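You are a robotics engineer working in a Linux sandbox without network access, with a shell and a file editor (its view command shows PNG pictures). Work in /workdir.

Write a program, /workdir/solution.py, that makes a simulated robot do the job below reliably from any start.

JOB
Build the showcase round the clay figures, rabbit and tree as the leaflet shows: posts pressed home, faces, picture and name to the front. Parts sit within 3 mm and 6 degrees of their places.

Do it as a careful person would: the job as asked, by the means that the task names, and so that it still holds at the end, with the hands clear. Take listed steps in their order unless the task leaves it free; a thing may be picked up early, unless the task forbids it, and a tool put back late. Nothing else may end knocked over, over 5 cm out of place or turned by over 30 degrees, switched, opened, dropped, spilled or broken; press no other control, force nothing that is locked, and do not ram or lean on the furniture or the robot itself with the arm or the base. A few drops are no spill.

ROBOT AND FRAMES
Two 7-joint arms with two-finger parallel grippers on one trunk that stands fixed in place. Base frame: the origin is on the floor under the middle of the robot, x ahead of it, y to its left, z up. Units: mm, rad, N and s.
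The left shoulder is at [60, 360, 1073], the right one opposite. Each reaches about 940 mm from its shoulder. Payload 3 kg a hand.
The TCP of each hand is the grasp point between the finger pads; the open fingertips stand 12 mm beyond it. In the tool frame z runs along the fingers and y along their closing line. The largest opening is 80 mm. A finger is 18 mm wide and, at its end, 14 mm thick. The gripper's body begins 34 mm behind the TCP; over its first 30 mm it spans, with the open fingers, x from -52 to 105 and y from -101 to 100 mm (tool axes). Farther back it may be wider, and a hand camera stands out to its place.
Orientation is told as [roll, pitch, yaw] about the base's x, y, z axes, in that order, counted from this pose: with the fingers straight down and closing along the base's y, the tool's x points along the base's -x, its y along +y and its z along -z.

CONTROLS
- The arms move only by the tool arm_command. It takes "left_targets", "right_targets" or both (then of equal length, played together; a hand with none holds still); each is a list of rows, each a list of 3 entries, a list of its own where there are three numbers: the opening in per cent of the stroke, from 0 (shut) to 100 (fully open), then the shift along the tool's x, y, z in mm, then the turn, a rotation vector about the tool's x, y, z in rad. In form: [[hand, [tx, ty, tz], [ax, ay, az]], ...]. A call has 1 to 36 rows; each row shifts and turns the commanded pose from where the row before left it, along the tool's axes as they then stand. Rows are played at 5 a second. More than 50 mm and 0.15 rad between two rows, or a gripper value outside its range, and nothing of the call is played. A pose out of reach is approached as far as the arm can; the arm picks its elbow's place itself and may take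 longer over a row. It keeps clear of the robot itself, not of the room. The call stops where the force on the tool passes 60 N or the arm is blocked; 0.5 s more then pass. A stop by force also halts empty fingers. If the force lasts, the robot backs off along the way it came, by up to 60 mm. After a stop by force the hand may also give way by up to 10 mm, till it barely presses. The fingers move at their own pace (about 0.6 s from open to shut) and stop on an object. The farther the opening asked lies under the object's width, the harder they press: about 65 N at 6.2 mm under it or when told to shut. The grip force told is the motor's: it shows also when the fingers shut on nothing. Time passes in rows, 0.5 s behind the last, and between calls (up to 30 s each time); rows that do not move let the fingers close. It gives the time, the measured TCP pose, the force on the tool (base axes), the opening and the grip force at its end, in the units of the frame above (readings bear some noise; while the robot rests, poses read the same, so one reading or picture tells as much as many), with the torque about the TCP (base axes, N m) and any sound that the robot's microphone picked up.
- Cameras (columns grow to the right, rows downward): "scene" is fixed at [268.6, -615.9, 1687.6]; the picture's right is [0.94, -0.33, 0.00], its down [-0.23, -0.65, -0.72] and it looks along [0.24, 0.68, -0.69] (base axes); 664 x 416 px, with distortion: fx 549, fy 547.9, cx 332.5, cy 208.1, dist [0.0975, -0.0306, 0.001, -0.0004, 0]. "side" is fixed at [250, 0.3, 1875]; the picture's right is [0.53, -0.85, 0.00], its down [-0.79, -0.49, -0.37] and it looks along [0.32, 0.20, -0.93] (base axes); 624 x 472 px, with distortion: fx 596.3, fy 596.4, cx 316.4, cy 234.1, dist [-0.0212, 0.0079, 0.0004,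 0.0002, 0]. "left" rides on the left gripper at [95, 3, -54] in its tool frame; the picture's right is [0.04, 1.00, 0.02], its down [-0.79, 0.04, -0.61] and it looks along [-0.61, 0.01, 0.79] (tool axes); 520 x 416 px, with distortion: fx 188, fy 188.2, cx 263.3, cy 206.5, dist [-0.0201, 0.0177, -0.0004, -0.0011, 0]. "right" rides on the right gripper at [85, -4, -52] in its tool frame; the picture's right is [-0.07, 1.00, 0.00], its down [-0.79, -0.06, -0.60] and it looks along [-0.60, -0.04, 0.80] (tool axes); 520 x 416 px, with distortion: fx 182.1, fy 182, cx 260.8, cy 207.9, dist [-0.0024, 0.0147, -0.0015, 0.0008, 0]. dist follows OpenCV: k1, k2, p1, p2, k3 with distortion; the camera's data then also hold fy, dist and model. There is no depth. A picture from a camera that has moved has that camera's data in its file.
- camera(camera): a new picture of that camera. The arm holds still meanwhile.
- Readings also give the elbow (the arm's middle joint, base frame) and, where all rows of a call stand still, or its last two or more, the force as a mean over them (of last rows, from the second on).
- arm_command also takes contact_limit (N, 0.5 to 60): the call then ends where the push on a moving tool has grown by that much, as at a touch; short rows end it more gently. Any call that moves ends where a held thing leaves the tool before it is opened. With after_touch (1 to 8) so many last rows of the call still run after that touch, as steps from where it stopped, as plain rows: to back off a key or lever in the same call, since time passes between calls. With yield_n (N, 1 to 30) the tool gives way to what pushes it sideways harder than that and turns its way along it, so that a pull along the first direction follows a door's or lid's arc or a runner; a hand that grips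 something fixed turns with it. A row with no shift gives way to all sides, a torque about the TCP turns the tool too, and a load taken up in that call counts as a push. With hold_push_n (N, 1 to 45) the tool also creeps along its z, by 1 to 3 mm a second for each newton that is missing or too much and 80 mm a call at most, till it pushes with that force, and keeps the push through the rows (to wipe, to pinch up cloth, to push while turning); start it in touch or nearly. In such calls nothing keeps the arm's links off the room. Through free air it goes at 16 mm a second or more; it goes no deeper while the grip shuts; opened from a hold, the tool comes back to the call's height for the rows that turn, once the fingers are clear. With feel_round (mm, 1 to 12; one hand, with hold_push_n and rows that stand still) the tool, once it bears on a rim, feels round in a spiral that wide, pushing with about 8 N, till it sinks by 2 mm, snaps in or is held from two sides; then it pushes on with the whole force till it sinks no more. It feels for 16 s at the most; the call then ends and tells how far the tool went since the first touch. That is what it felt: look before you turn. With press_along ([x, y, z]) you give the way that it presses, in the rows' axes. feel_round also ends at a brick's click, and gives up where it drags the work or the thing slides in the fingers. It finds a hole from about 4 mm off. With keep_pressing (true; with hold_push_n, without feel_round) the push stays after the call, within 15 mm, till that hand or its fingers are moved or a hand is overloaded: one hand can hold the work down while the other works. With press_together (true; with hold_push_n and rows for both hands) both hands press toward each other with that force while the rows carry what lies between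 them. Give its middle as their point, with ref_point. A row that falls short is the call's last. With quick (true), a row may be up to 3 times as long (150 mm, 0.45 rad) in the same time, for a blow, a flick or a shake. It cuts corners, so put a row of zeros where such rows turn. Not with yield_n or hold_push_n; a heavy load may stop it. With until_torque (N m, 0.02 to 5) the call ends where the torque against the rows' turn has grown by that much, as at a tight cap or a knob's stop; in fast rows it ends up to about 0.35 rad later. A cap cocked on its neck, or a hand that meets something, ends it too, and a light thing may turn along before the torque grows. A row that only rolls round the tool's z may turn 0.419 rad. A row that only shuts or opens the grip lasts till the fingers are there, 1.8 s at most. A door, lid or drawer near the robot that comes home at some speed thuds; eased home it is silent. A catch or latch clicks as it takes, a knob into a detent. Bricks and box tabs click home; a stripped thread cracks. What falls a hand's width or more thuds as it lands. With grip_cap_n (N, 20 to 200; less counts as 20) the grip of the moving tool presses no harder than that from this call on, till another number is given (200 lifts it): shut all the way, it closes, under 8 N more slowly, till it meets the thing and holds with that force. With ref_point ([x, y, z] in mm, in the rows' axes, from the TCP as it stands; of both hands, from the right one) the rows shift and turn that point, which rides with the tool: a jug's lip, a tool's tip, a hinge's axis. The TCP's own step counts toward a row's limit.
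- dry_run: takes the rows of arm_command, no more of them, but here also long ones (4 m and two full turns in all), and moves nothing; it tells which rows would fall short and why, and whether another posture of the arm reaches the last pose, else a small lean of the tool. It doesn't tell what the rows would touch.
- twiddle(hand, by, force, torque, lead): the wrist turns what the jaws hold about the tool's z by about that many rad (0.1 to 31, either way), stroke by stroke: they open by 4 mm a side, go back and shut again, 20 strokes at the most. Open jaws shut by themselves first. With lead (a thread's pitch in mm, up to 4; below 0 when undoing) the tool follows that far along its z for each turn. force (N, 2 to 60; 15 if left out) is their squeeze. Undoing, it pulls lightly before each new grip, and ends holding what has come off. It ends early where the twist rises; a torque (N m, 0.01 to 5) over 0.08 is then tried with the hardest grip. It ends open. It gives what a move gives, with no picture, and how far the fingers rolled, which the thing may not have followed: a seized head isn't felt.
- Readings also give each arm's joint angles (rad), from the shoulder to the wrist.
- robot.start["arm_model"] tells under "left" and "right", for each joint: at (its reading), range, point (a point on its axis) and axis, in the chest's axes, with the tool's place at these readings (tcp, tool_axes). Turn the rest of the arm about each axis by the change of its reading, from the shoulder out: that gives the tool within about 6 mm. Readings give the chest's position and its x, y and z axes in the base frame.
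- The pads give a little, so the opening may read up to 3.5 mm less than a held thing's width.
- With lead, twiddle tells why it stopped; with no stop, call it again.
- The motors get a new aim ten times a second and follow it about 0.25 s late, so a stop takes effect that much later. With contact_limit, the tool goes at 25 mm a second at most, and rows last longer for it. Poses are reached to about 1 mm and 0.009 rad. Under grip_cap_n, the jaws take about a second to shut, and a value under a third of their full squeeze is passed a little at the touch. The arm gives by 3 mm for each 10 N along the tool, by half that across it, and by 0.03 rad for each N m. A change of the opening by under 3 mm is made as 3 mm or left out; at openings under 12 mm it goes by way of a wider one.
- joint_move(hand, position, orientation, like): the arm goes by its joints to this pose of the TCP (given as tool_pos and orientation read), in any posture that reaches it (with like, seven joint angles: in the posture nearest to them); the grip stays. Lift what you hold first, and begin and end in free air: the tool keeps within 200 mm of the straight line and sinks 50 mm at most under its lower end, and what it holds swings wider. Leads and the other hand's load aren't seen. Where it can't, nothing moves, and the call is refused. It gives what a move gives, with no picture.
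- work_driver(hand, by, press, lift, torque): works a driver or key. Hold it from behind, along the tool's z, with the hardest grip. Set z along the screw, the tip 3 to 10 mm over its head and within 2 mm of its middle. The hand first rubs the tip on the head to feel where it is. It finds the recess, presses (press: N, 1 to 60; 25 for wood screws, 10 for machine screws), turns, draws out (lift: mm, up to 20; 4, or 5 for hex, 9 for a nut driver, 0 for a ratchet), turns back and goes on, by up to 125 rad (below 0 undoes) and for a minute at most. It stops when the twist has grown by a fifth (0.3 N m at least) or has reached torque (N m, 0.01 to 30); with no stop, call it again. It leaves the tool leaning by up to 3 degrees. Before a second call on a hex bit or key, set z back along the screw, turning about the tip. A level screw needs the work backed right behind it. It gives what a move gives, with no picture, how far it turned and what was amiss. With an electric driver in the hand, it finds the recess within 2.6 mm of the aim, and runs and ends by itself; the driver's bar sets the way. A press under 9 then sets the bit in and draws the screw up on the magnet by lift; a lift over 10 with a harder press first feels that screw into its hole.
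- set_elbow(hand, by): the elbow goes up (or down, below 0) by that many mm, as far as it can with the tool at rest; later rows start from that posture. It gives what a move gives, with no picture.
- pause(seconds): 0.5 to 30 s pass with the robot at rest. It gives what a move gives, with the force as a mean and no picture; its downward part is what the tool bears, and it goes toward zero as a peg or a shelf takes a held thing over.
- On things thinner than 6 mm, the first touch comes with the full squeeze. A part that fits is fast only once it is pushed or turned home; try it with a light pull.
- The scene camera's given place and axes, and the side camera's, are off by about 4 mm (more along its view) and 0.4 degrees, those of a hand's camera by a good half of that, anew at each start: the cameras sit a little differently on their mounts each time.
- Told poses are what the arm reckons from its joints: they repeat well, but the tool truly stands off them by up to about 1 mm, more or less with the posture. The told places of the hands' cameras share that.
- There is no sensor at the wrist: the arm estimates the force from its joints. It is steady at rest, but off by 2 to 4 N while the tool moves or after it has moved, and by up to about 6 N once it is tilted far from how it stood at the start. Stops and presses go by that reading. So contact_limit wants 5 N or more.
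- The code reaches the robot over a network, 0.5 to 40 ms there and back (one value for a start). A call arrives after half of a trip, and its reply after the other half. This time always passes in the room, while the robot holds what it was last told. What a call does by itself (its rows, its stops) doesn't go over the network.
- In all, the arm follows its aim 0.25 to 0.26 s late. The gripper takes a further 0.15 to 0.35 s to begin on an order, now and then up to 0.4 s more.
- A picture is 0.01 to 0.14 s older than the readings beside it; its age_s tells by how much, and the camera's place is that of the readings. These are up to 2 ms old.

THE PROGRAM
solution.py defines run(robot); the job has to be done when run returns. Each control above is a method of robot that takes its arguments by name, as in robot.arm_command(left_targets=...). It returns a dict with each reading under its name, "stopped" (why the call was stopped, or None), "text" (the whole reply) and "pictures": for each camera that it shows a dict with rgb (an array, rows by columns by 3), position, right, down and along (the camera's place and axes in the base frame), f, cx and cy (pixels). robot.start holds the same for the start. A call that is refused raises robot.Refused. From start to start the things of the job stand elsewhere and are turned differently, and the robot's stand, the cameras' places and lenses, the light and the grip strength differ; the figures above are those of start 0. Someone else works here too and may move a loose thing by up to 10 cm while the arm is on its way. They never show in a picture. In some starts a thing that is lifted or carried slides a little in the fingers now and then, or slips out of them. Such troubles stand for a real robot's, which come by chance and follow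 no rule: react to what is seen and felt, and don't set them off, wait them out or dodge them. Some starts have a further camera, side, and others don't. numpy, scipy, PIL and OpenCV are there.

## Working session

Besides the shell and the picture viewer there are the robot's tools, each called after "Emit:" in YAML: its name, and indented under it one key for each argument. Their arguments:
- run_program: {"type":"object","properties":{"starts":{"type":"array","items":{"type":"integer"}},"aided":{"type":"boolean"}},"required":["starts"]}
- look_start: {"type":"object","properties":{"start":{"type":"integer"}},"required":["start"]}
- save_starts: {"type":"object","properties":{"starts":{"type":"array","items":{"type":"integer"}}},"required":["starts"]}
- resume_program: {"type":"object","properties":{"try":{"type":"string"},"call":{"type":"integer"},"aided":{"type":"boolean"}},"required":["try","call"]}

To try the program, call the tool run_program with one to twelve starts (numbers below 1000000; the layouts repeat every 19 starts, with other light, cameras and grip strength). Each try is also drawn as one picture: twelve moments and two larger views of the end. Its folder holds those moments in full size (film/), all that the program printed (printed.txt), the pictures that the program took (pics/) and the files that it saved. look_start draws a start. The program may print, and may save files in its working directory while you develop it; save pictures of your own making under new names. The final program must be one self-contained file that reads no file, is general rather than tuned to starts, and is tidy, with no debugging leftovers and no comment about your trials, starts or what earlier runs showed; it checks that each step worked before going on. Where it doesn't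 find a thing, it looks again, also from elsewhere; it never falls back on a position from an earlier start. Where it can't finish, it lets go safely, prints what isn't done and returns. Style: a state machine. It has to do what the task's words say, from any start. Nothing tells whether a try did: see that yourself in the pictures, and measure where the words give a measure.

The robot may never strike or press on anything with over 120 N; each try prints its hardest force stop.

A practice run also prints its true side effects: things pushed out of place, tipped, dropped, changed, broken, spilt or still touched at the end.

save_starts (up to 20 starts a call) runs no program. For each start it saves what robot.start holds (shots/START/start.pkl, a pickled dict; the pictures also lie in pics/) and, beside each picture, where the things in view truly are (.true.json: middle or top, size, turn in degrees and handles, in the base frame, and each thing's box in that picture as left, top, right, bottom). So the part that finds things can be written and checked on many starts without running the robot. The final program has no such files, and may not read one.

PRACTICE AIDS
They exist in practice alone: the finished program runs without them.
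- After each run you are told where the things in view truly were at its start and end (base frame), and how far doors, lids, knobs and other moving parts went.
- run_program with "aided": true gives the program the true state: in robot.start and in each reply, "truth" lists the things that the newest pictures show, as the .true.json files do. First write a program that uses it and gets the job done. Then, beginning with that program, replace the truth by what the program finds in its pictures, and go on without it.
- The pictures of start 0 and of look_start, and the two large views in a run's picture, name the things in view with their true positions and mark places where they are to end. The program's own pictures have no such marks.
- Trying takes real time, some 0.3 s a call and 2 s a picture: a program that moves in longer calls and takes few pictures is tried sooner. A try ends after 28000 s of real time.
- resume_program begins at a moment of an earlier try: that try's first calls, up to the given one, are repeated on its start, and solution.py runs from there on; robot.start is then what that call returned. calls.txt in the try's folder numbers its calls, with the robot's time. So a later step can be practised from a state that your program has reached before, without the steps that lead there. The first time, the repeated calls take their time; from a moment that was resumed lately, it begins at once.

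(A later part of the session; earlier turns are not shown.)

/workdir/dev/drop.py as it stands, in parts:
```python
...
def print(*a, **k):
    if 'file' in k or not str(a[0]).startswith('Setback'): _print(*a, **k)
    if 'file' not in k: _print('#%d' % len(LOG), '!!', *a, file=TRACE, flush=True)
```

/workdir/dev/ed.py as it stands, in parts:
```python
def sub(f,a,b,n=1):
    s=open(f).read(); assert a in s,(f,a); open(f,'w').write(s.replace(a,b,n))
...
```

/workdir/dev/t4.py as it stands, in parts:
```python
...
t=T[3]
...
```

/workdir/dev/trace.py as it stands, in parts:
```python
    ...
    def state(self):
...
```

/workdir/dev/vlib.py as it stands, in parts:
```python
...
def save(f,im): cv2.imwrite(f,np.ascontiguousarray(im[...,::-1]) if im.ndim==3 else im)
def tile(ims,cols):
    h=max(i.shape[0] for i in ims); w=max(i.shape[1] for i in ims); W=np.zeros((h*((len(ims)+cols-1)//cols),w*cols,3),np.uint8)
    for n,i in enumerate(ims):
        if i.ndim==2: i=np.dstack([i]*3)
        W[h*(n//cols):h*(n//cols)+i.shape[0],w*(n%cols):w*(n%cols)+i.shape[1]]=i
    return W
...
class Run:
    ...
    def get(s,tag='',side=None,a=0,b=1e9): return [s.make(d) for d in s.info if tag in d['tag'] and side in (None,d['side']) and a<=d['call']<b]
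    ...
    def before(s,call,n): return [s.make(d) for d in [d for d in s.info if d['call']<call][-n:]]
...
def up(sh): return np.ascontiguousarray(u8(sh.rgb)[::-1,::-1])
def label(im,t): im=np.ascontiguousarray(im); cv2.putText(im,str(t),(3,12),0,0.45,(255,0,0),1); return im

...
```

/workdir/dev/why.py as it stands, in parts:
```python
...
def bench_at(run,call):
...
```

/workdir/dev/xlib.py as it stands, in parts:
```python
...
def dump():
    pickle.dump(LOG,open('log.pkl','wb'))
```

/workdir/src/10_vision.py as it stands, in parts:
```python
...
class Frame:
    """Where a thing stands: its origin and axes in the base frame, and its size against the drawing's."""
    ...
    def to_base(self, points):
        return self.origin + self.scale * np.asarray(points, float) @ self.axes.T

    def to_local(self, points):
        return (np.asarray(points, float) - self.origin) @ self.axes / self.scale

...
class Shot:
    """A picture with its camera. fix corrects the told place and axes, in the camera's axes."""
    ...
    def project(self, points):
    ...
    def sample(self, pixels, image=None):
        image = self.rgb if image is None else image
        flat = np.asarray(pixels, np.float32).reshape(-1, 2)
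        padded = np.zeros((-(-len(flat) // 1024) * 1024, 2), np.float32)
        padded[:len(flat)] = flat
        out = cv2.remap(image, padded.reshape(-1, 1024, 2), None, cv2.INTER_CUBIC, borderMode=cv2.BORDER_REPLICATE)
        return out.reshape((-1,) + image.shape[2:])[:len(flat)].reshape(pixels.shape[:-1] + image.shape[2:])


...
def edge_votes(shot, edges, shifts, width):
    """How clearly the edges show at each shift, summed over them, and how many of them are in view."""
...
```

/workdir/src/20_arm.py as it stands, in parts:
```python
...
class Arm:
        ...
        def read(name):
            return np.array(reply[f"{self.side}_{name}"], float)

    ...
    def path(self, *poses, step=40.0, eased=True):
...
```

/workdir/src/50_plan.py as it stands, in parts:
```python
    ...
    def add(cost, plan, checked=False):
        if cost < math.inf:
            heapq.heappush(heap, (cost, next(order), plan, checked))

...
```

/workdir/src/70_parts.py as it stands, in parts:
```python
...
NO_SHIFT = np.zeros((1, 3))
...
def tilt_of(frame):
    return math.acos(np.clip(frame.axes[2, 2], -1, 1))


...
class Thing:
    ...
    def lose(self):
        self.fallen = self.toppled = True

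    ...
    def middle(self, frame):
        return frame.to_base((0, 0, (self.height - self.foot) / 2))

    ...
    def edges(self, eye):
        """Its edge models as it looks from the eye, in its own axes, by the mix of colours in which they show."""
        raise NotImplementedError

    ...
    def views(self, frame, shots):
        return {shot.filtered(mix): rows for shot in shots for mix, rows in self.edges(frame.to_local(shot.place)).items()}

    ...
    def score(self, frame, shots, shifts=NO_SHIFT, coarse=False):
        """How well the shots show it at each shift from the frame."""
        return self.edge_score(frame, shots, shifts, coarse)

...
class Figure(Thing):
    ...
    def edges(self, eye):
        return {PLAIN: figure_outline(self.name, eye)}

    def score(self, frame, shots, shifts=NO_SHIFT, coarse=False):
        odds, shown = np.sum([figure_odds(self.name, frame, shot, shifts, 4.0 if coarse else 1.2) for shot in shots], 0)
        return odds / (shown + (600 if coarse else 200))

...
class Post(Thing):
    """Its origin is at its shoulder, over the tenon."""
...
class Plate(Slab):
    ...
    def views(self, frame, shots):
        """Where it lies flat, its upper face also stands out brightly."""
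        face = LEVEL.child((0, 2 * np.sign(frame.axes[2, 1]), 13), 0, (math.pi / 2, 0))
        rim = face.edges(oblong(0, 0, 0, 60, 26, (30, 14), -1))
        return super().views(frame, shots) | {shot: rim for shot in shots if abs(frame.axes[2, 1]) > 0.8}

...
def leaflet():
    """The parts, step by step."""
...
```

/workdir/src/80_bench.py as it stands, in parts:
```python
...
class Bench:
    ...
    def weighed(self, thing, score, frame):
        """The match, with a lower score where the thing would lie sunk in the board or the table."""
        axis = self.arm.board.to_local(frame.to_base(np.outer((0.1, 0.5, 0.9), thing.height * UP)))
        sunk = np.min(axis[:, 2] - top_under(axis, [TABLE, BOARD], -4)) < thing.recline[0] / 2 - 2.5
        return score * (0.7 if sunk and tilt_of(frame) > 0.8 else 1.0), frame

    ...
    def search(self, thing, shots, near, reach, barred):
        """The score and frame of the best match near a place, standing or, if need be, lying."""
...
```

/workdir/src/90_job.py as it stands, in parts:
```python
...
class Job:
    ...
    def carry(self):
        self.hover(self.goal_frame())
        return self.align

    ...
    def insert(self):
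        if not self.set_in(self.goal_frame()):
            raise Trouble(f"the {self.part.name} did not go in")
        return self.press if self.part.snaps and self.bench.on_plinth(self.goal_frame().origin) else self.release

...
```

```bash
cd /workdir && cat > dev/t42.py <<'E'
import sys; sys.path.insert(0,'/workdir/dev')
from vlib import *
D=[o for o in pickle.load(open('/workdir/dev/held_panes.pkl','rb')) if o['err'] is not None and abs(o['err']).max()<15]
parts=sum(leaflet(),[])
def ends(p,F,sh):
    """for the two ends of the sliver: offset in mm (outward) and strength"""
    L=p.bulk[0][0]; eye=F.to_local(sh.place); C=np.array([(x,0,z) for x in (-L,L) for z in (0,98)],float)
    a=np.arctan2(C[:,0]-eye[0],eye[2]-C[:,2]); out=[]
    for i,s in ((np.argmin(a),-1),(np.argmax(a),1)):
        way=s*np.array([np.cos(a[i]),0,np.sin(a[i])]); t=np.arange(-22,22.1,0.5)
        P=C[i]+t[:,None,None]*way+np.array([-4.5,-0.7,0,0.7,4.5])[:,None]*np.array([0,1,0])
        px=sh.project(F.to_base(P)); v=np.log(sh.sample(px)+20)
        inside=v[:,1:4].mean(1); c=np.minimum(np.linalg.norm(inside-v[:,0],axis=1),np.linalg.norm(inside-v[:,4],axis=1)); c=c/(c+0.1)
        k=np.r_[-np.ones(10),0,np.ones(10)]/10; r=np.convolve(c,k,'valid'); tt=t[10:-10]
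        out.append((tt[np.argmax(r)],r.max(),r[len(r)//2]))
    return np.array(out)
for n in ('backdrop','narrow pane','wide pane'):
    print(n)
    for o in D:
        if o['name']!=n or o['state']!='align': continue
        sh=Shot(o['pic'],o['fix']); F=Frame(*o['tool']).carry(Frame(*o['held'])); e=ends(parts[o['part']],F,sh)
        print('  ',o['run'][9:],o['err'][[0,2]].round(1),e.ravel())
E
python dev/t42.py
```

```text
backdrop
   326 [-0.  -0.6] [17.    0.37  0.05 -0.5   0.69  0.67]
   327 [-0.2 -0.7] [17.    0.35  0.01 17.    0.01 -0.  ]
   330 [-0.   0.2] [ 12.5    0.25   0.05 -11.5    0.35   0.14]
   340 [ -1.6 -10.7] [17.    0.38  0.14 -9.5   0.55  0.13]
   342 [-0.3 -0.6] [17.    0.36 -0.    0.    0.73  0.73]
   353 [1.2 0.3] [0.   0.62 0.62 1.   0.64 0.52]
   354 [0.3 0.2] [0.   0.64 0.64 0.5  0.63 0.6 ]
   362 [ 0.1 -0.6] [15.5   0.41  0.09  0.    0.5   0.5 ]
   364 [ 0.9 -0.4] [17.    0.42  0.   -0.5   0.7   0.69]
   366 [ 0.3 -0. ] [17.    0.34  0.13  0.    0.58  0.58]
   382 [ 1.1 -0.2] [14.5   0.44  0.02  0.    0.54  0.54]
   384 [ 0.7 -0.2] [17.    0.34 -0.01  2.5   0.56  0.45]
   388 [ 0.5 -2. ] [17.    0.44  0.18  0.    0.48  0.48]
   391 [ 1.6 -0.1] [-1.    0.71  0.61  1.    0.66  0.57]
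narrow pane
   326 [-0.2  0. ] [ -1.5    0.3    0.26 -17.     0.39   0.26]
   326 [ 0.1 -0.3] [-2.5   0.2   0.08 12.    0.46  0.24]
   327 [-0.3  0.1] [-1.    0.29  0.25  0.5   0.67  0.65]
   327 [-0.  -0.3] [-2.    0.3   0.21  0.5   0.63  0.63]
   330 [0.3 0.4] [10.5   0.28  0.07  1.    0.27  0.24]
   330 [-0.1  0.7] [-1.    0.23  0.21  2.5   0.37  0.22]
   340 [-0.1  0. ] [-1.5   0.28  0.24 12.5   0.37  0.1 ]
   340 [-0.4  0.2] [0.   0.38 0.38 0.5  0.69 0.67]
   342 [0.1 0.4] [-1.5   0.23  0.16 11.5   0.58  0.22]
   342 [0.1 0.9] [-0.5   0.34  0.3  11.    0.35  0.03]
   353 [-0.4  0.4] [-1.    0.44  0.32 -8.    0.42  0.05]
   353 [-0.9 -0.4] [ 2.5   0.47  0.4  -6.    0.5  -0.1 ]
   354 [-0.3  0.2] [-0.5   0.65  0.63 -0.5   0.37  0.37]
   354 [ 0.  -0.7] [-1.    0.32  0.27 -4.5   0.51  0.45]
   361 [0.1 0.3] [ 8.    0.25  0.08 10.    0.5   0.44]
   362 [ 0.2 -0.2] [17.    0.23  0.08  0.    0.35  0.35]
   362 [0.2 0.1] [-2.5   0.2   0.05  4.    0.38  0.1 ]
   364 [-0.4 -0.7] [ -1.     0.27   0.24 -17.     0.35   0.05]
   364 [-0.9 -0.4] [-2.    0.26  0.22  0.5   0.4   0.39]
   366 [ 0.1 -0.2] [-2.5   0.31  0.25  4.    0.62  0.12]
   366 [-0.5  0.7] [ 0.    0.38  0.38 -0.5   0.64  0.6 ]
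   372 [-0.3 -0.7] [0.   0.28 0.28 0.   0.47 0.47]
   382 [0.2 0. ] [-2.    0.34  0.23  0.5   0.35  0.34]
   382 [-0.6  1.2] [-2.5   0.3   0.22  0.    0.5   0.5 ]
   384 [-0.6 -0.4] [-0.5   0.41  0.39 -2.5   0.55  0.33]
   388 [-0.4 -0.7] [ -0.5    0.29   0.28 -16.     0.4   -0.12]
   388 [-0.2 -1.2] [  0.     0.36   0.36 -16.5    0.39   0.05]
wide pane
   326 [ 0.1 -0.3] [17.    0.32 -0.08  0.5   0.36  0.33]
   327 [-0.1  0.1] [ 17.     0.24   0.1  -14.     0.05   0.03]
   330 [0.4 0.8] [15.5   0.5   0.09 -9.5   0.13  0.08]
   340 [-0.2  0.3] [16.5   0.4   0.04  0.5   0.37  0.35]
   342 [-1.  -0.2] [17.    0.44 -0.02 -5.5   0.28  0.2 ]
   353 [0.6 0.7] [17.    0.35  0.    0.5   0.29  0.27]
   354 [ 1.4 -1.6] [-1.    0.46  0.27 -0.5   0.5   0.49]
   362 [-0.6  0.9] [15.    0.41 -0.01  0.5   0.32  0.31]
   364 [0.9 0.3] [17.    0.4  -0.03 -1.5   0.29  0.24]
   366 [-0.3 -0.1] [16.    0.48  0.01 -8.5   0.12 -0.06]
   382 [ 0.2 -0. ] [16.5   0.5  -0.01 -4.    0.27  0.17]
   388 [-0.9 -0.6] [17.    0.4   0.1  -1.    0.33  0.31]
```

```bash
cd /workdir; for f in runs/0{15,16,17,18,19,20,21,22}_*/trace.txt; do grep -H -E "left the tool|slid in|slipped" $f | sed -e 's/  */ /g' -e 's/runs.//' -e 's/.trace.txt//' -e 's/; the comm.*//' | grep -v "did not get there" | cut -c1-130; done; python - <<'E'
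import re,glob
for f in sorted(glob.glob('/workdir/runs/0[12]*/trace.txt')):
    for l in open(f):
        m=re.search(r'held (.*) s([-\d.]+) shift \[(.*?)\] turn \[(.*?)\]',l)
        if m:
            s=[float(x) for x in m[3].split()]; t=[float(x) for x in m[4].split()]
            if max(map(abs,s))>3.5: print(f.split('/')[-2],l.split()[0],m[1],m[2],s,t)
E
```

```text
015_start1:#611 play 7.0 h16.61 [215.34 -42.09 47.9 ] F [ 0.8 -1.1 0. ] g 10.7 stopped in row 5 (right hand): the held thing left 
015_start1:#614 !! Setback: the name plate slipped out of the fingers
017_start311:#344 play 30 h22.01 [-195.67 -0.44 133.71] F [-0.4 -0.9 -1.1] g 0.0 stopped in row 9 (left hand): the held thing left
017_start311:#346 !! Setback: the narrow pane slipped out of the fingers
017_start312:#466 play None h105.82 [206.03 73.44 143.16] F [-0.3 1.6 -0.9] g 14.4 thud stopped in row 6 (right hand): the held th
019_start327:#473 play None h104.06 [205.61 74.45 145.14] F [ 0.8 -0.2 -0.9] g 9.5 thud stopped in row 6 (right hand): the held th
019_start330:#321 !! Setback: the post has slid in the fingers
019_start330:#381 play 30 h12.28 [-195.9 128.42 124.8 ] F [ 2.1 -1.2 0.2] g 0.0 stopped in row 7 (left hand): the held thing left 
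019_start330:#383 !! Setback: the backdrop slipped out of the fingers
019_start331:#47 play None h99.03 [-50.07 -25.99 179.66] F [ 1.3 -1. 0.5] g 10.1 thud stopped in row 9 (left hand): the held thing
020_start343:#530 !! Setback: the post has slid in the fingers
020_start343:#559 !! Setback: the post has slid in the fingers
020_start343:#588 !! Setback: the post has slid in the fingers
020_start343:#617 !! Setback: the post has slid in the fingers
020_start343:#646 !! Setback: the post has slid in the fingers
020_start343:#675 !! Setback: the post has slid in the fingers
020_start343:#704 !! Setback: the post has slid in the fingers
020_start343:#733 !! Setback: the post has slid in the fingers
020_start343:#760 play 30 h41.11 [226.42 135.34 140.02] F [-0.1 1.1 1.1] g 0.0 stopped in row 9 (right hand): the held thing left 
020_start343:#762 !! Setback: the post slipped out of the fingers
020_start351:#653 !! Setback: the name plate has slid in the fingers
020_start351:#735 !! Setback: the name plate has slid in the fingers
020_start357:#257 !! Setback: the post has slid in the fingers
020_start357:#599 !! Setback: the post has slid in the fingers
020_start357:#628 !! Setback: the post has slid in the fingers
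020_start357:#657 !! Setback: the post has slid in the fingers
020_start357:#686 !! Setback: the post has slid in the fingers
020_start357:#716 !! Setback: the post has slid in the fingers
020_start357:#745 !! Setback: the post has slid in the fingers
020_start357:#838 !! Setback: the post has slid in the fingers
020_start357:#867 !! Setback: the post has slid in the fingers
020_start357:#896 !! Setback: the post has slid in the fingers
022_start384:#378 play None h125.76 [-183.29 45.18 246.65] F [-1.7 -0.6 -0.4] g 0.0 stopped in row 5 (left hand): the held thing l
022_start386:#315 play 30 h31.36 [273.57 134.76 131.26] F [ 1.2 -1.6 -1.7] g 0.0 stopped in row 9 (right hand): the held thing lef
022_start386:#317 !! Setback: the post slipped out of the fingers
022_start392:#256 !! Setback: the post has slid in the fingers
014_start2 #49 rabbit 0.45 [-2.08, 0.01, -3.62] [0.57, -6.42, -0.32]
014_start9 #128 rabbit 0.48 [-0.49, -0.24, 7.04] [4.02, -14.24, 0.15]
014_start9 #407 post 0.65 [0.63, -0.31, 23.01] [0.14, 1.6, -0.01]
014_start9 #537 post 0.66 [-0.91, -0.06, -4.77] [-0.05, -1.04, -0.0]
014_start9 #572 post 0.58 [-0.42, -0.12, 23.92] [0.07, 0.55, -0.01]
015_start1 #437 lid 0.62 [0.41, 0.21, 3.72] [-0.47, -0.48, 0.22]
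019_start330 #321 post 0.57 [-0.17, 0.01, 10.76] [-0.03, 0.1, 0.01]
020_start343 #530 post 0.56 [-0.19, -0.04, 9.98] [0.07, 1.17, -0.01]
020_start343 #559 post 0.59 [-0.28, -0.02, 11.09] [0.04, -1.08, 0.0]
020_start343 #588 post 0.60 [-0.27, 0.04, 11.22] [-0.03, -1.25, 0.01]
020_start343 #617 post 0.57 [0.51, -0.03, 9.62] [0.05, 1.07, 0.0]
020_start343 #646 post 0.56 [0.13, 0.1, 10.04] [-0.03, 1.53, 0.01]
020_start343 #675 post 0.62 [-1.03, 0.03, 10.08] [-0.07, 0.28, 0.01]
020_start343 #704 post 0.62 [-1.18, 0.04, 9.4] [-0.06, 0.29, 0.01]
020_start343 #733 post 0.61 [-0.91, -0.02, 9.9] [0.01, 0.27, 0.01]
020_start351 #653 name plate 0.54 [3.38, -0.68, 8.49] [-0.0, 11.31, 0.0]
020_start351 #735 name plate 0.56 [1.01, -0.26, 9.33] [0.02, 10.89, -0.01]
020_start357 #257 post 0.53 [-0.17, 0.08, 11.09] [-0.02, -10.59, 0.01]
020_start357 #599 post 0.61 [-0.49, 0.08, 8.18] [0.02, 0.65, 0.01]
020_start357 #628 post 0.60 [-0.46, 0.11, 8.26] [-0.02, 0.54, 0.01]
020_start357 #657 post 0.60 [-0.27, 0.02, 8.21] [0.08, 0.25, -0.0]
020_start357 #686 post 0.62 [-0.31, 0.13, 7.13] [-0.04, 0.73, 0.02]
020_start357 #716 post 0.59 [-0.98, 0.03, 8.33] [0.08, 0.53, -0.01]
020_start357 #745 post 0.59 [-0.59, 0.07, 7.77] [0.09, 2.89, -0.01]
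020_start357 #838 post 0.71 [-0.61, 0.16, 8.01] [-0.1, 0.42, 0.01]
020_start357 #867 post 0.70 [-0.46, 0.11, 7.79] [-0.06, 0.51, 0.01]
020_start357 #896 post 0.70 [-0.29, 0.18, 6.35] [-0.15, 0.36, 0.01]
021_start372 #549 post 0.39 [1.17, -1.0, -3.86] [0.04, 7.88, -0.13]
022_start392 #256 post 0.52 [-5.06, -0.01, 30.76] [0.06, -9.15, 0.02]grep: runs/018_*/trace.txt: No such file or directory
```

```bash
cd /workdir
cat dev/ed.py dev/why.py dev/t31.py; sed -n 1,40p dev/t30.py
```

```text
def sub(f,a,b,n=1):
    s=open(f).read(); assert a in s,(f,a); open(f,'w').write(s.replace(a,b,n))
def between(f,a,b,new):
    s=open(f).read(); i=s.index(a); j=s.index(b,i) if b else len(s); open(f,'w').write(s[:i]+new+s[j:])
import glob
V,A,PL,SU,PN,FI,PA,BE,JO=[sorted(glob.glob(f'/workdir/src/{n}_*.py'))[0] for n in (10,20,30,40,50,60,70,80,90)]
# bench state of a run at a call; reasons why plans fail.  why.py START CALL
exec(open('/workdir/dev/vlib.py').read())
from collections import Counter
class R_: pass
def bench_at(run,call):
    R=Run(run) if not isinstance(run,Run) else run; st=R.state(call); r=R_(); r.start=R.start
    parts=sum(leaflet(),[]); b=Bench(r,parts)
    tr=open(f'/workdir/runs/{R.name}/trace.txt').read()
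    import re
    for k,a in b.arms.items():
        d=[d for d in R.info if d['side']==k and d['board']]
        a.board=Frame(*(d or [d for d in R.info if d['board']])[-1]['board'])
        m=re.search(k+r' \[.*leaflet \((\S+) (\S+) (\S+)\) y(\S+)',tr); v=[float(x) for x in m.groups()]
        a.leaflet=LEVEL.child(v[:3],np.radians(v[3]))
    b.arm=b.arms[st['arm']]; b.stock=st['stock']; b.plinth.frame=Frame(*st['plinth'])
    for c,n in re.findall(r'#(\d+) !! SKIP (.*)',tr):
        if int(c)<=call and len(parts)>len(st['frames']): parts.remove([p for p in parts if p.name==n][0])
    for p,f,bu in zip(parts,st['frames'],st['built']): p.frame=f and Frame(*f); p.built=bu
    part=parts[st['part']] if st['part'] is not None else None
    if part and part.frame and part.lying: part.lose()
    return R,b,part
def reason(b,arm,pose,rise,opening,solids):
    twist, lean = abs(pose[3] - arm.easy_yaw(pose)), np.linalg.norm(pose[4:])
    slack = min(arm.slack(pose), arm.slack(shifted(pose, rise * UP)))
    if lean>1.25: return 'lean'
    if twist > 2.5 + 0.4 * lean: return 'twist'
    if slack<10: return 'slack'
    room=clearance(arm,pose,opening,solids)
    if room>=1.5: return 'ok'
    H=hand_points(opening); P=arm.board.to_local(frame_of(pose).to_base(H))
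    g=[gap_to(P,[s]) for s in solids]; i=int(np.argmin(g))
    if g[i]*arm.board.scale>room+1e-6: return 'leaflet %.0f'%room
    j=np.argmin([gap_to(p[None],[solids[i]]) for p in P])
    return 'room %.1f %s pt %s'%(room,np.round(np.array(solids[i],float)).astype(int),H[j].round().astype(int))
if __name__=='__main__':
    R,b,part=bench_at(int(sys.argv[1]),int(sys.argv[2])); k=b.arm.board.scale
    print(part.name,part.frame.origin,'mid',part.middle(part.frame),'axis',part.frame.axes[:,2],'up in own',part.frame.axes[2])
    ground = GROUND + b.plinth.solids(b.plinth.frame); S=b.solids(part); n=0
    for g0 in part.grasps(k):
        g=part.raised(g0,ground,k) if part.lying else g0
        for a in b.arms.values():
            P=a.holding(held_by(g,k),part.sources()[0][1]); r=reason(b,a,P,60,g.opening,S)
            if r not in('lean',) and n<int(sys.argv[3]) and np.linalg.norm(P[4:])<0.9:
                n+=1
                goals=Counter(reason(b,a,a.holding(held_by(g,k),f),140,g.width+10,S).split(' ')[0] for _,f in part.goals(b.plinth.frame)+part.stopovers()) if r=='ok' else ''
                print(a.side[0],np.array(g.point),'y%d p%.2f'%(np.degrees(g.yaw),g.pitch),'fits' if part.fits_hand(g,k) else 'NOFIT','lean %.2f'%np.linalg.norm(P[4:]),r,dict(goals))
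# t31.py START CALL ...: planner chain from a run's state
__name__='y'
exec(open('/workdir/dev/lie.py').read())
exec(src[src.index('class R_'):src.index('def reason')])
A=[int(x) for x in sys.argv[1:]]
for s,c in zip(A[::2],A[1::2]):
    R,b,p=bench_at(s,c); print(s,p.name,p.middle(p.frame),p.frame.axes[:,2],why(b,p)); t0=time.process_time(); print(chain(b,p),time.process_time()-t0)
# replays scans/inspections of fallen parts from run 020
__name__='x'
exec(open('/workdir/dev/why.py').read())
K=dict(KEY)
def rep(s,c,p,b,sc,f,sh):
    T=[t for t in sh.truth if K.get(p.name,p.name) in t['name'] and t['tilt']>20]
    L=f and b.arm.board.sees(f)
    print(s,c,p.name[:6],'s%.2f'%sc,L and (p.middle(L).round(),'ax%d t%d'%(np.degrees(np.arctan2(L.axes[1,2],L.axes[0,2])),np.degrees(tilt_of(L)))),T and f and ('true t%d'%T[0]['tilt'],(p.middle(f)-T[0]['centre']).round(1)),flush=True)
C=[(353,508,516),(354,484,492),(351,611,619),(343,945,None),(343,949,None),(351,504,512),(351,487,None),(343,103,112),(343,128,137),(357,362,371)]
for s,c1,c2 in C[:5][int(sys.argv[1])::2]:
    R,b,p=bench_at(s,c1-1); p.lose(); p.frame=None; sh=R.before(c1,2); b.arm=b.arms[sh[0].side]
    near=b.arm.board.to_local((sh[0].tool.origin+sh[1].tool.origin)/2)
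    sc,f=b.search(p,sh,near,165,[]); rep(s,c1,p,b,sc,f,sh[0])
    if c2:
        p.frame=b.arm.board.sees(f); sh=R.before(c2,4); b.arm=b.arms[sh[0].side]; ok=b.locate(p,sh); F=b.arm.board.carry(p.frame); rep('  ',ok,p,b,p.judged(F,sh)[0],F,sh[0])
```

```bash
cd /workdir && cat > /tmp/e.py <<'E'
exec(open('/workdir/dev/ed.py').read())
sub(V,"padded = np.zeros((-(-len(flat) // 1024) * 1024, 2), np.float32)","padded = np.zeros(((len(flat) // 1024 + 1) * 1024, 2), np.float32)")
E
python /tmp/e.py; cat > dev/t43.py <<'E'
# all logged scans with a lying post in truth: is it found?
__name__='x'
exec(open('/workdir/dev/why.py').read())
import os
C=[]
for run in sorted(os.listdir('/workdir/runs')):
    if run[:3]<'020': continue
    R=Run(run); seen=set()
    I=[d for d in R.info if 'scan' in d['tag']]
    for a,b in zip(I[::2],I[1::2]):
        T=[t for t in R.log[b['call']][2].get('truth') or [] if 'post' in t['name'] and t['tilt']>12]
        st=R.state(b['call'])
        for t in T:
            B=Frame(*b['board']); L=B.to_local(t['centre']); near=B.to_local((np.array(a['tool'][0])+b['tool'][0])/2)
            key=(tuple(np.round(L/15)),tuple(np.round(near[:2]/30)))
            if key in seen or np.abs(L-near)[:2].max()>185: continue
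            seen.add(key); C.append((run,b['call']+1,t)); print(run,b['call']+1,b['side'],L.round(),t['tilt'],near.round())
pickle.dump(C,open('/workdir/dev/lying_posts.pkl','wb'))
E
python dev/t43.py
```

```text
020_start343 443 right [135. 177.  49.] 56 [180.  21. 202.]
020_start343 469 right [20. 40. 30.] 90 [180.  19. 200.]
020_start343 949 right [20. 40. 30.] 90 [ 50. -51. 200.]
020_start351 380 right [104.  56.  24.] 70 [180.  20. 200.]
020_start351 450 right [113.  65.  22.] 73 [179.  19. 201.]
020_start351 483 right [114.  65.  22.] 73 [ 50. -50. 200.]
020_start351 487 right [114.  65.  22.] 73 [ 20.  90. 200.]
020_start351 635 right [112.  76.   7.] 90 [180.  20. 200.]
020_start357 310 right [ 90. 132.  17.] 100 [180.  20. 200.]
020_start357 341 left [ 90. 131.  17.] 100 [-50. -50. 200.]
020_start357 341 left [21. 46. 30.] 90 [-50. -50. 200.]
020_start357 345 left [ 90. 131.  17.] 100 [-20.  89. 200.]
020_start357 345 left [21. 46. 30.] 90 [-20.  89. 200.]
020_start357 354 right [21. 47. 30.] 90 [180.  20. 200.]
020_start357 358 right [ 90. 132.  17.] 100 [ 50. -50. 199.]
020_start357 358 right [21. 47. 30.] 90 [ 50. -50. 199.]
020_start357 362 right [ 90. 132.  17.] 100 [ 20.  90. 200.]
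020_start357 362 right [21. 47. 30.] 90 [ 20.  90. 200.]
020_start357 761 right [254.  68.  21.] 75 [180.  20. 200.]
020_start357 773 right [ 90. 132.  17.] 100 [270. -19. 200.]
020_start357 773 right [254.  68.  21.] 75 [270. -19. 200.]
020_start357 943 right [ 61. 146.  17.] 100 [180.  19. 200.]
020_start357 943 right [229.  78.  21.] 75 [180.  19. 200.]
020_start357 947 right [229.  78.  21.] 75 [ 50. -50. 200.]
020_start357 947 right [-60. 125.   8.] 90 [ 50. -50. 200.]
020_start357 951 right [ 61. 146.  17.] 100 [ 20.  90. 200.]
020_start357 951 right [-60. 125.   8.] 90 [ 20.  90. 200.]
020_start357 955 right [229.  78.  21.] 75 [270. -20. 200.]
020_start357 960 left [-59. 124.   8.] 90 [-179.   20.  200.]
020_start357 964 left [-59. 124.   8.] 90 [-50. -50. 200.]
020_start357 1297 right [233.  80.  21.] 76 [180.  20. 200.]
021_start361 481 right [132.  54.   8.] 90 [180.  19. 201.]
021_start364 303 right [147.  82.   8.] 90 [180.  20. 200.]
021_start372 443 right [118.  63.  21.] 75 [180.  20. 200.]
021_start372 610 right [  -4. -128.   -4.] 90 [179.  20. 200.]
021_start372 614 right [  -4. -128.   -4.] 90 [ 50. -50. 200.]
021_start373 278 right [167. 134.  64.] 15 [180.  20. 199.]
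021_start373 278 right [190. 129.  69.] 25 [180.  20. 199.]
021_start373 282 right [167. 134.  64.] 15 [ 50. -50. 200.]
021_start373 282 right [190. 129.  69.] 25 [ 50. -50. 200.]
021_start373 286 right [167. 134.  64.] 15 [ 20.  90. 200.]
021_start373 286 right [190. 129.  69.] 25 [ 20.  90. 200.]
021_start373 290 right [167. 134.  64.] 15 [270. -20. 200.]
021_start373 290 right [190. 129.  69.] 25 [270. -20. 200.]
022_start386 328 right [207. 133.  23.] 90 [180.  20. 200.]
022_start392 280 right [187. 142.  23.] 90 [180.  20. 200.]
022_start392 288 right [187. 142.  23.] 90 [ 20.  90. 200.]
022_start392 292 right [187. 142.  23.] 90 [270. -19. 200.]
```

```bash
cd /workdir && cat > dev/t44.py <<'E'
__name__='x'
exec(open('/workdir/dev/why.py').read())
ims=[]
for s,c in ((386,328),(373,278),(351,635),(364,303),(357,310),(343,443)):
    sh=Run(s).before(c,2)[0]; ims.append(label(up(sh)[60:,:],s))
save('v/a.png',tile(ims,3))
E
python dev/t44.py; cat src/60_figures.py | sed -n 1,130p | grep -v "^$" | cut -c1-160 | sed -n 55,125p
```

```text
    for index, (_, middle, form, low, high) in enumerate(lumps):
        start, ways = (origin - middle) @ form, rays @ form
        a, b = np.einsum("ij,ij->i", ways, ways), ways @ start
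        square = b * b - a * (start @ start - 1)
        met = np.nonzero(square > 0)[0]
        root = np.sqrt(square[met])
        cuts = np.array([[low - origin[2]], [high - origin[2]]]) / (rays[met, 2] + 1e-12)
        near = np.maximum((-b[met] - root) / a[met], cuts.min(0))
        first = near < np.minimum(np.minimum((root - b[met]) / a[met], cuts.max(0)), depth[met])
        depth[met[first]], which[met[first]] = near[first], index
    return depth, which
def render(name, eye, cell):
    """The figure as it looks from the eye, on a grid: points on it, their distances and their lumps."""
    height = 50 if name == "rabbit" else 84
    middle = np.array([0, 0, height / 2])
    ahead = unit(middle - eye)
    right = unit(np.cross(ahead, UP))
    across, down = np.meshgrid(np.arange(-23, 23, cell), np.arange(-height / 2 - 9, height / 2 + 9, cell))
    rays = unit(middle - eye + np.outer(across, right) + np.outer(down, np.cross(ahead, right)))
    depth, which = cast(LUMPS[name], eye, rays)
    points = eye + rays * np.where(which < 0, np.linalg.norm(middle - eye), depth)[:, None]
    return points.reshape(across.shape + (3,)), depth.reshape(across.shape), which.reshape(across.shape)
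def figure_odds(name, frame, shot, shifts, cell):
    """How well the picture's colours agree with the figure at each shift from the frame, and how much of it shows."""
    points, _, which = render(name, frame.to_local(shot.place), cell)
    colours = np.array([part[0] for part in LUMPS[name]])[which]
    odds, shown = 0, 0
    for colour in set(colours[which >= 0]):
        pixels = shot.project(frame.to_base(points[(which >= 0) & (colours == colour)]) + shifts[:, None])
        seen = shot.shows(pixels)
        odds, shown = odds + np.sum(shot.sample(pixels, likeness(shot, colour)) * seen, 1), shown + seen.sum(1)
    return odds * cell ** 2, shown * cell ** 2
def figure_outline(name, eye):
    """The figure's edge model as it looks from the eye, in the figure's axes."""
    points, depth, which = render(name, eye, 0.3)
    colours = [part[0] for part in LUMPS[name]]
    label = np.array([colours.index(colour) for colour in colours] + [-1])[which]
    right, down = unit(points[0, 1] - points[0, 0]), unit(points[1, 0] - points[0, 0])
    rows = [np.zeros((0, 9))]
    for index in set(label[label >= 0]):
        black = colours[index] == "black"
        inside = label == index
        slope_down, slope_right = np.gradient(cv2.GaussianBlur(inside.astype(np.float32), (0, 0), 2.0))
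        for step in ((0, 1), (1, 0), (0, -1), (-1, 0)):
            front = inside & ~np.roll(inside, step, (0, 1)) & (black | (depth < np.roll(depth, step, (0, 1))))
            front &= (points[..., 2] > 5.5) & ((np.abs(slope_right) > np.abs(slope_down)) == (step[0] == 0))
            at = tuple(np.array(np.nonzero(front))[:, 1::2 if black else 6])
            inward = unit(np.outer(slope_right[at], right) + np.outer(slope_down[at], down))
            along = np.cross(inward, np.cross(right, down))
            rows.append(np.c_[points[at] - 0.15 * (step[0] * down + step[1] * right), along, inward * black])
    return np.vstack(rows)
```

View /workdir/v/a.png

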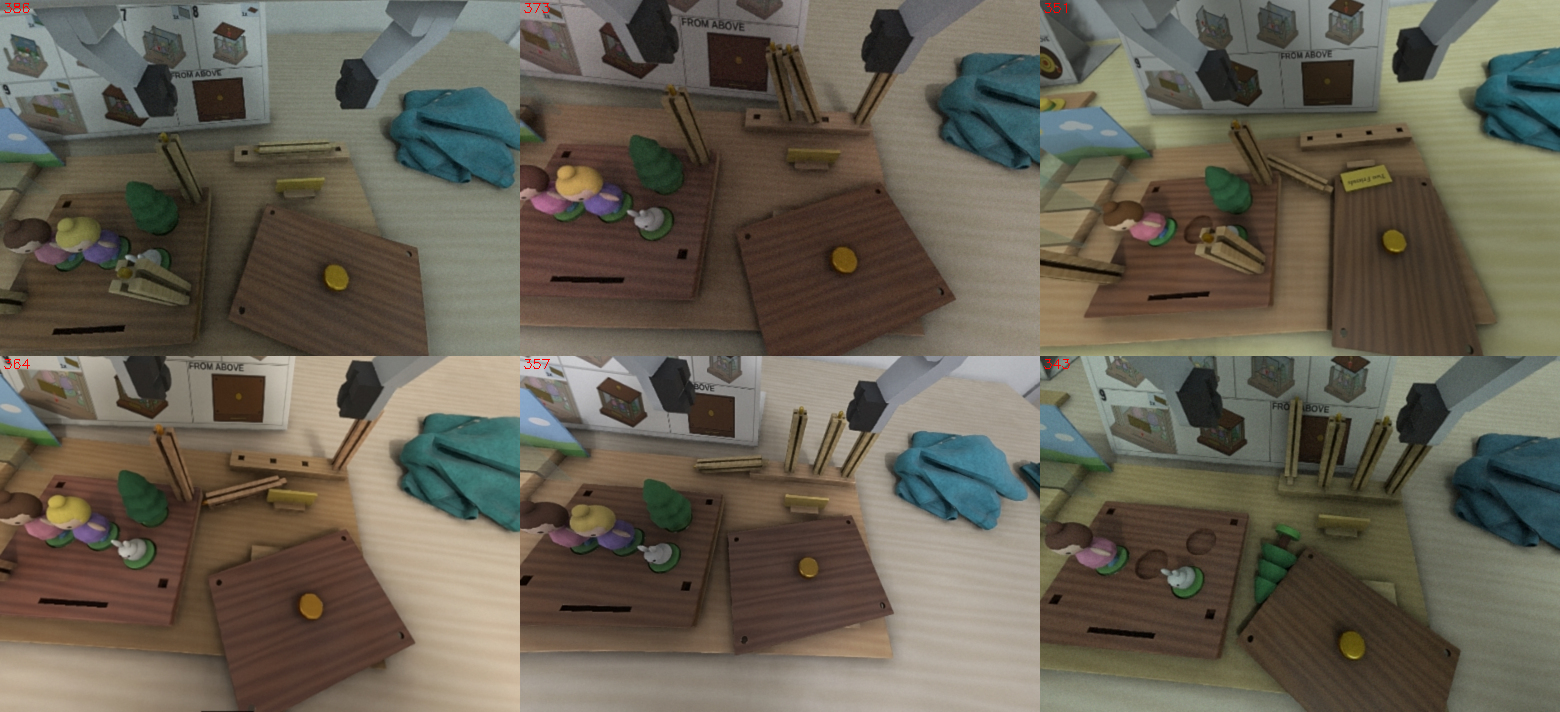

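```bash
cd /workdir && cat > dev/t45.py <<'E'
# search for fallen posts on recorded scans
__name__='x'
exec(open('/workdir/dev/why.py').read())
C=[(386,328),(392,280),(373,278),(351,635),(364,303),(357,310),(343,443),(351,380),(357,761),(361,481),(372,443),(343,949),(372,614),(357,960)]
_m=Post.measure_fallen
for s,c in C[int(sys.argv[1])::2]:
    R,b,p=bench_at(s,c-1)
    if not isinstance(p,Post) or p.built: p=[q for q in b.parts if isinstance(q,Post) and not q.built][0]
    p.lose(); p.frame=None; sh=R.before(c,2); b.arm=b.arms[sh[0].side]
    T=np.array([t['centre'] for t in sh[1].truth if 'post' in t['name'] and t['tilt']>12])
    near=b.arm.board.to_local((sh[0].tool.origin+sh[1].tool.origin)/2); out=[]
    def m(self,f,shots):
        c0=self.score(f,shots,coarse=True)[0]; sc,g=_m(self,f,shots); sc=b.weighed(self,sc,g)[0]
        out.append('%s%.2f>%.2f'%('*' if np.linalg.norm(T-self.middle(g),axis=1).min()<5 else '~' if np.linalg.norm(T-self.middle(g),axis=1).min()<40 else '',c0,sc)); return sc,g
    Post.measure_fallen=m; t0=time.process_time()
    sc,f=b.search(p,sh,near,165,[]); print(s,c,'s%.2f err %.0f'%(sc,np.linalg.norm(T-p.middle(f),axis=1).min()),'cpu%d'%(time.process_time()-t0),' '.join(out),flush=True)
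E
export OMP_NUM_THREADS=1; (timeout 560 python dev/t45.py 0 > /tmp/a.txt 2>&1 &); timeout 560 python dev/t45.py 1; sleep 10; cat /tmp/a.txt
```

```text
392 280 s0.63 err 2 cpu40 *0.61>0.63 *0.54>0.63 *0.53>0.63 *0.48>0.63 ~0.46>0.60
386 328 s0.52 err 3 cpu39 0.49>0.50 *0.47>0.52 ~0.46>0.51 0.43>0.42 0.43>0.43Traceback (most recent call last):
  File "/workdir/dev/t45.py", line 8, in <module>
    if not isinstance(p,Post) or p.built: p=[q for q in b.parts if isinstance(q,Post) and not q.built][0]
                                            ~~~~~~~~~~~~~~~~~~~~~~~~~~~~~~~~~~~~~~~~~~~~~~~~~~~~~~~~~~^^^
IndexError: list index out of range
```

```bash
cd /workdir && python - <<'E'
s=open('dev/t45.py').read()
s=s.replace("p=[q for q in b.parts if isinstance(q,Post) and not q.built][0]","p=([q for q in b.parts if isinstance(q,Post) and not q.built]+[Post('post')])[0]")
s=s.replace("return sc,g\n","CAND.append((s,c,(f.origin,f.axes,f.scale),(g.origin,g.axes,g.scale),sc,np.linalg.norm(T-self.middle(g),axis=1).min(),[np.packbits(x.free) for x in shots])); return sc,g\n")
s=s.replace("_m=Post","CAND=[];_m=Post")+"pickle.dump(CAND,open('/workdir/dev/cand%s.pkl'%sys.argv[1],'wb'))\n"
open('dev/t45.py','w').write(s)
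E
pkill -f t45.py; export OMP_NUM_THREADS=1; python dev/t45.py 0 > /tmp/a.txt 2>&1 & timeout 560 python dev/t45.py 1; wait; cat /tmp/a.txt
```

```text
392 280 s0.63 err 2 cpu46 *0.61>0.63 *0.54>0.63 *0.53>0.63 *0.48>0.63 ~0.46>0.60
351 635 s0.51 err 107 cpu45 0.52>0.51 ~0.44>0.44 ~0.44>0.44 ~0.46>0.43 ~0.41>0.37
357 310 s0.57 err 11 cpu42 ~0.56>0.57 *0.46>0.57 ~0.44>0.55 0.41>0.28 0.33>0.40
351 380 s0.64 err 86 cpu42 ~0.53>0.64 ~0.48>0.63 0.46>0.42 0.46>0.63 0.45>0.52
361 481 s0.68 err 4 cpu36 *0.53>0.68 *0.47>0.68 *0.44>0.68 0.42>0.45 ~0.41>0.44
343 949 s0.56 err 6 cpu41 0.52>0.39 0.46>0.42 ~0.49>0.56 0.46>0.44 0.44>0.45
357 960 s0.63 err 72 cpu45 *0.55>0.57 0.53>0.53 0.35>0.63 0.49>0.49 0.50>0.50
386 328 s0.52 err 3 cpu44 0.49>0.50 *0.47>0.52 ~0.46>0.51 0.43>0.42 0.43>0.43
373 278 s0.65 err 5 cpu44 ~0.50>0.57 ~0.52>0.64 ~0.55>0.65 ~0.38>0.58 0.37>0.48
364 303 s0.72 err 6 cpu42 ~0.58>0.72 ~0.54>0.72 0.43>0.47 0.50>0.54 0.50>0.47
343 443 s0.68 err 1 cpu43 *0.53>0.68 *0.53>0.68 0.53>0.66 0.48>0.51 0.43>0.64
357 761 s0.59 err 11 cpu43 ~0.57>0.59 ~0.48>0.54 0.41>0.50 0.34>0.46 ~0.41>0.53
372 443 s0.72 err 4 cpu37 0.52>0.60 0.51>0.53 ~0.48>0.40 *0.48>0.72 0.47>0.57
372 614 s0.73 err 14 cpu38 ~0.67>0.50 ~0.63>0.73 ~0.49>0.52
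```

```bash
cd /workdir && cat > dev/t46.py <<'E'
__name__='x'
exec(open('/workdir/dev/why.py').read())
C=sum([pickle.load(open(f'/workdir/dev/cand{i}.pkl','rb')) for i in (0,1)],[]); p=Post('post'); last=None; RR={}
for s,c,f,g,sc,err,free in C:
    if s not in RR: RR={s:Run(s)}
    sh=[copy.copy(x) for x in RR[s].before(c,2)]
    for x,fr in zip(sh,free): x.free=np.unpackbits(fr)[:x.free.size].reshape(x.free.shape)
    G=Frame(*g); V=p.views(G,sh)
    def sc_(sel,shift=NO_SHIFT):
        v,n=np.sum([edge_votes(x,G.edges(r[sel(r)]),shift,1.3) for x,r in V.items()],0); return v/(n+12),n/sum(sel(r).sum() for r in V.values())
    pol=lambda r:np.abs(r[:,6:]).sum(1)>0
    T=[t for t in sh[1].truth if 'post' in t['name']]; t=min(T,key=lambda t:np.linalg.norm(t['centre']-p.middle(G))); e=(p.middle(G)-t['centre'])@G.axes
    if sc<0.43: continue
    key=(s,c,tuple(np.round(p.middle(G)/4)))
    if key==last: continue
    last=key
    print(s,c,'TRUE ' if np.linalg.norm(e)<15 else 'shift' if np.linalg.norm(e[:2])<8 else '     ','%.2f pol %.2f unpol %.2f seen %.2f'%(sc,sc_(pol)[0][0],sc_(lambda r:~pol(r))[0][0],sc_(pol)[1][0]),sh[0].board.to_local(p.middle(G)).round(),'t%d/%d'%(np.degrees(tilt_of(G)),t['tilt']),e.round() if np.linalg.norm(e)<40 else '')
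E
python dev/t46.py
```

```text
386 328       0.50 pol 0.04 unpol 0.58 seen 0.14 [  18. -110.   14.] t72/0 
386 328 TRUE  0.52 pol 0.60 unpol 0.35 seen 1.00 [207. 133.  20.] t105/90 [-1.  3.  0.]
386 328 TRUE  0.51 pol 0.49 unpol 0.46 seen 1.00 [207. 124.  27.] t107/90 [ 9.  1. -4.]
373 278       0.57 pol 0.44 unpol 0.56 seen 0.67 [165. 164.  50.] t17/15 [-26.  -5. -17.]
373 278 TRUE  0.64 pol 0.63 unpol 0.51 seen 0.73 [164. 135.  70.] t165/15 [-1.  1. -7.]
373 278 TRUE  0.65 pol 0.63 unpol 0.52 seen 0.73 [165. 135.  69.] t164/15 [-1.  1. -5.]
373 278 TRUE  0.58 pol 0.61 unpol 0.47 seen 0.69 [164. 137.  59.] t13/15 [-3. -3. -4.]
373 278       0.48 pol 0.41 unpol 0.43 seen 0.48 [167. 174.  25.] t38/15 
364 303 TRUE  0.72 pol 0.67 unpol 0.65 seen 1.00 [142.  87.   5.] t90/90 [ 4. -6. -2.]
364 303       0.47 pol 0.35 unpol 0.48 seen 1.00 [169.  76.  47.] t149/90 
364 303       0.54 pol 0.52 unpol 0.47 seen 0.94 [98. 58. 26.] t31/0 
364 303       0.47 pol 0.39 unpol 0.47 seen 1.00 [130. 183.  24.] t126/90 
343 443 TRUE  0.68 pol 0.68 unpol 0.58 seen 1.00 [135. 176.  50.] t57/56 [0. 1. 0.]
343 443 TRUE  0.66 pol 0.67 unpol 0.57 seen 1.00 [181. 134.  68.] t177/0 [-1. -0. -5.]
343 443       0.51 pol 0.53 unpol 0.41 seen 1.00 [175. 181.  53.] t169/56 
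343 443 TRUE  0.64 pol 0.67 unpol 0.54 seen 1.00 [227. 135.  60.] t3/0 [ 1.  1. -3.]
357 761 TRUE  0.59 pol 0.66 unpol 0.43 seen 1.00 [ 88. 139.   9.] t92/100 [7. 8. 1.]
357 761 TRUE  0.54 pol 0.51 unpol 0.51 seen 1.00 [ 90. 137.   8.] t91/100 [ 8.  7. -1.]
357 761       0.50 pol 0.42 unpol 0.48 seen 1.00 [ 20. 197.  23.] t126/100 
357 761       0.46 pol 0.69 unpol 0.21 seen 1.00 [ 45. -62.  58.] t144/0 
357 761       0.53 pol 0.46 unpol 0.50 seen 1.00 [241.  83.  26.] t30/75 [-19.   9.   1.]
372 443       0.60 pol 0.58 unpol 0.53 seen 0.60 [302. 206.  14.] t67/0 
372 443       0.53 pol 0.05 unpol 0.56 seen 0.08 [231. 153.  57.] t30/0 [ -1. -17.   5.]
372 443 TRUE  0.72 pol 0.67 unpol 0.65 seen 1.00 [115.  65.  21.] t103/75 [-3.  2. -2.]
372 443 shift 0.57 pol 0.46 unpol 0.53 seen 0.65 [285. 164.  60.] t89/0 [-3. -3. 30.]
372 614 TRUE  0.50 pol 0.70 unpol 0.63 seen 1.00 [   3. -128.   -9.] t108/90 [ 0.  6. -5.]
372 614 TRUE  0.73 pol 0.69 unpol 0.65 seen 1.00 [  -3. -129.   10.] t105/90 [ -0. -13.  -4.]
372 614 TRUE  0.52 pol 0.70 unpol 0.68 seen 1.00 [  -7. -127.  -11.] t99/90 [-0.  6. -2.]
392 280 TRUE  0.63 pol 0.68 unpol 0.48 seen 1.00 [185. 142.  21.] t90/90 [0. 2. 2.]
392 280 TRUE  0.60 pol 0.67 unpol 0.43 seen 1.00 [181. 150.  12.] t90/90 [  7. -10.  -7.]
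351 635       0.51 pol 0.47 unpol 0.47 seen 1.00 [161. 180.  26.] t127/90 
351 635 TRUE  0.44 pol 0.62 unpol 0.53 seen 1.00 [111.  82.   2.] t85/90 [2. 6. 3.]
351 635 TRUE  0.44 pol 0.62 unpol 0.54 seen 1.00 [111.  81.   3.] t85/90 [2. 5. 3.]
357 310 TRUE  0.57 pol 0.63 unpol 0.44 seen 1.00 [ 86. 139.   9.] t87/100 [ 8. -8. -3.]
357 310 TRUE  0.57 pol 0.64 unpol 0.41 seen 1.00 [ 92. 132.  18.] t91/100 [-0. -1. -2.]
357 310 TRUE  0.55 pol 0.62 unpol 0.40 seen 1.00 [ 98. 129.  22.] t89/100 [-4. -5. -8.]
351 380 TRUE  0.64 pol 0.62 unpol 0.56 seen 1.00 [108.  62.  16.] t85/70 [ 4.  9. -1.]
351 380 TRUE  0.63 pol 0.62 unpol 0.55 seen 1.00 [108.  63.  15.] t85/70 [ 4. 11. -1.]
351 380 TRUE  0.63 pol 0.66 unpol 0.54 seen 1.00 [135. 136.  60.] t2/0 [ 1. -0. -2.]
351 380       0.52 pol 0.44 unpol 0.48 seen 0.56 [164. 165.  39.] t50/0 [-27.  -7. -26.]
361 481 TRUE  0.68 pol 0.62 unpol 0.62 seen 1.00 [128.  56.   8.] t89/90 [ 4. -1. -2.]
361 481       0.45 pol 0.00 unpol 0.45 seen 0.00 [182. 164.  64.] t21/0 [ -3.  29. -10.]
361 481       0.44 pol 0.33 unpol 0.46 seen 1.00 [155.  55.  37.] t32/90 [17.  8. 33.]
343 949 TRUE  0.56 pol 0.50 unpol 0.56 seen 0.96 [22. 44. 27.] t84/90 [ 4.  4. -1.]
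343 949       0.44 pol 0.36 unpol 0.44 seen 1.00 [ 33. 110.  53.] t127/90 
343 949       0.45 pol 0.30 unpol 0.47 seen 0.75 [-60. 148.  18.] t52/0 
357 960 TRUE  0.57 pol 0.50 unpol 0.58 seen 1.00 [-63. 123.   9.] t91/90 [-1.  1. -3.]
357 960       0.53 pol 0.45 unpol 0.50 seen 1.00 [-152.  183.   26.] t127/90 
357 960       0.63 pol 0.61 unpol 0.55 seen 1.00 [-13. 118.  61.] t128/90 
357 960       0.49 pol 0.34 unpol 0.52 seen 1.00 [-38. 176.  18.] t50/90 
357 960       0.50 pol 0.38 unpol 0.51 seen 1.00 [-40. 173.  21.] t50/90 
```

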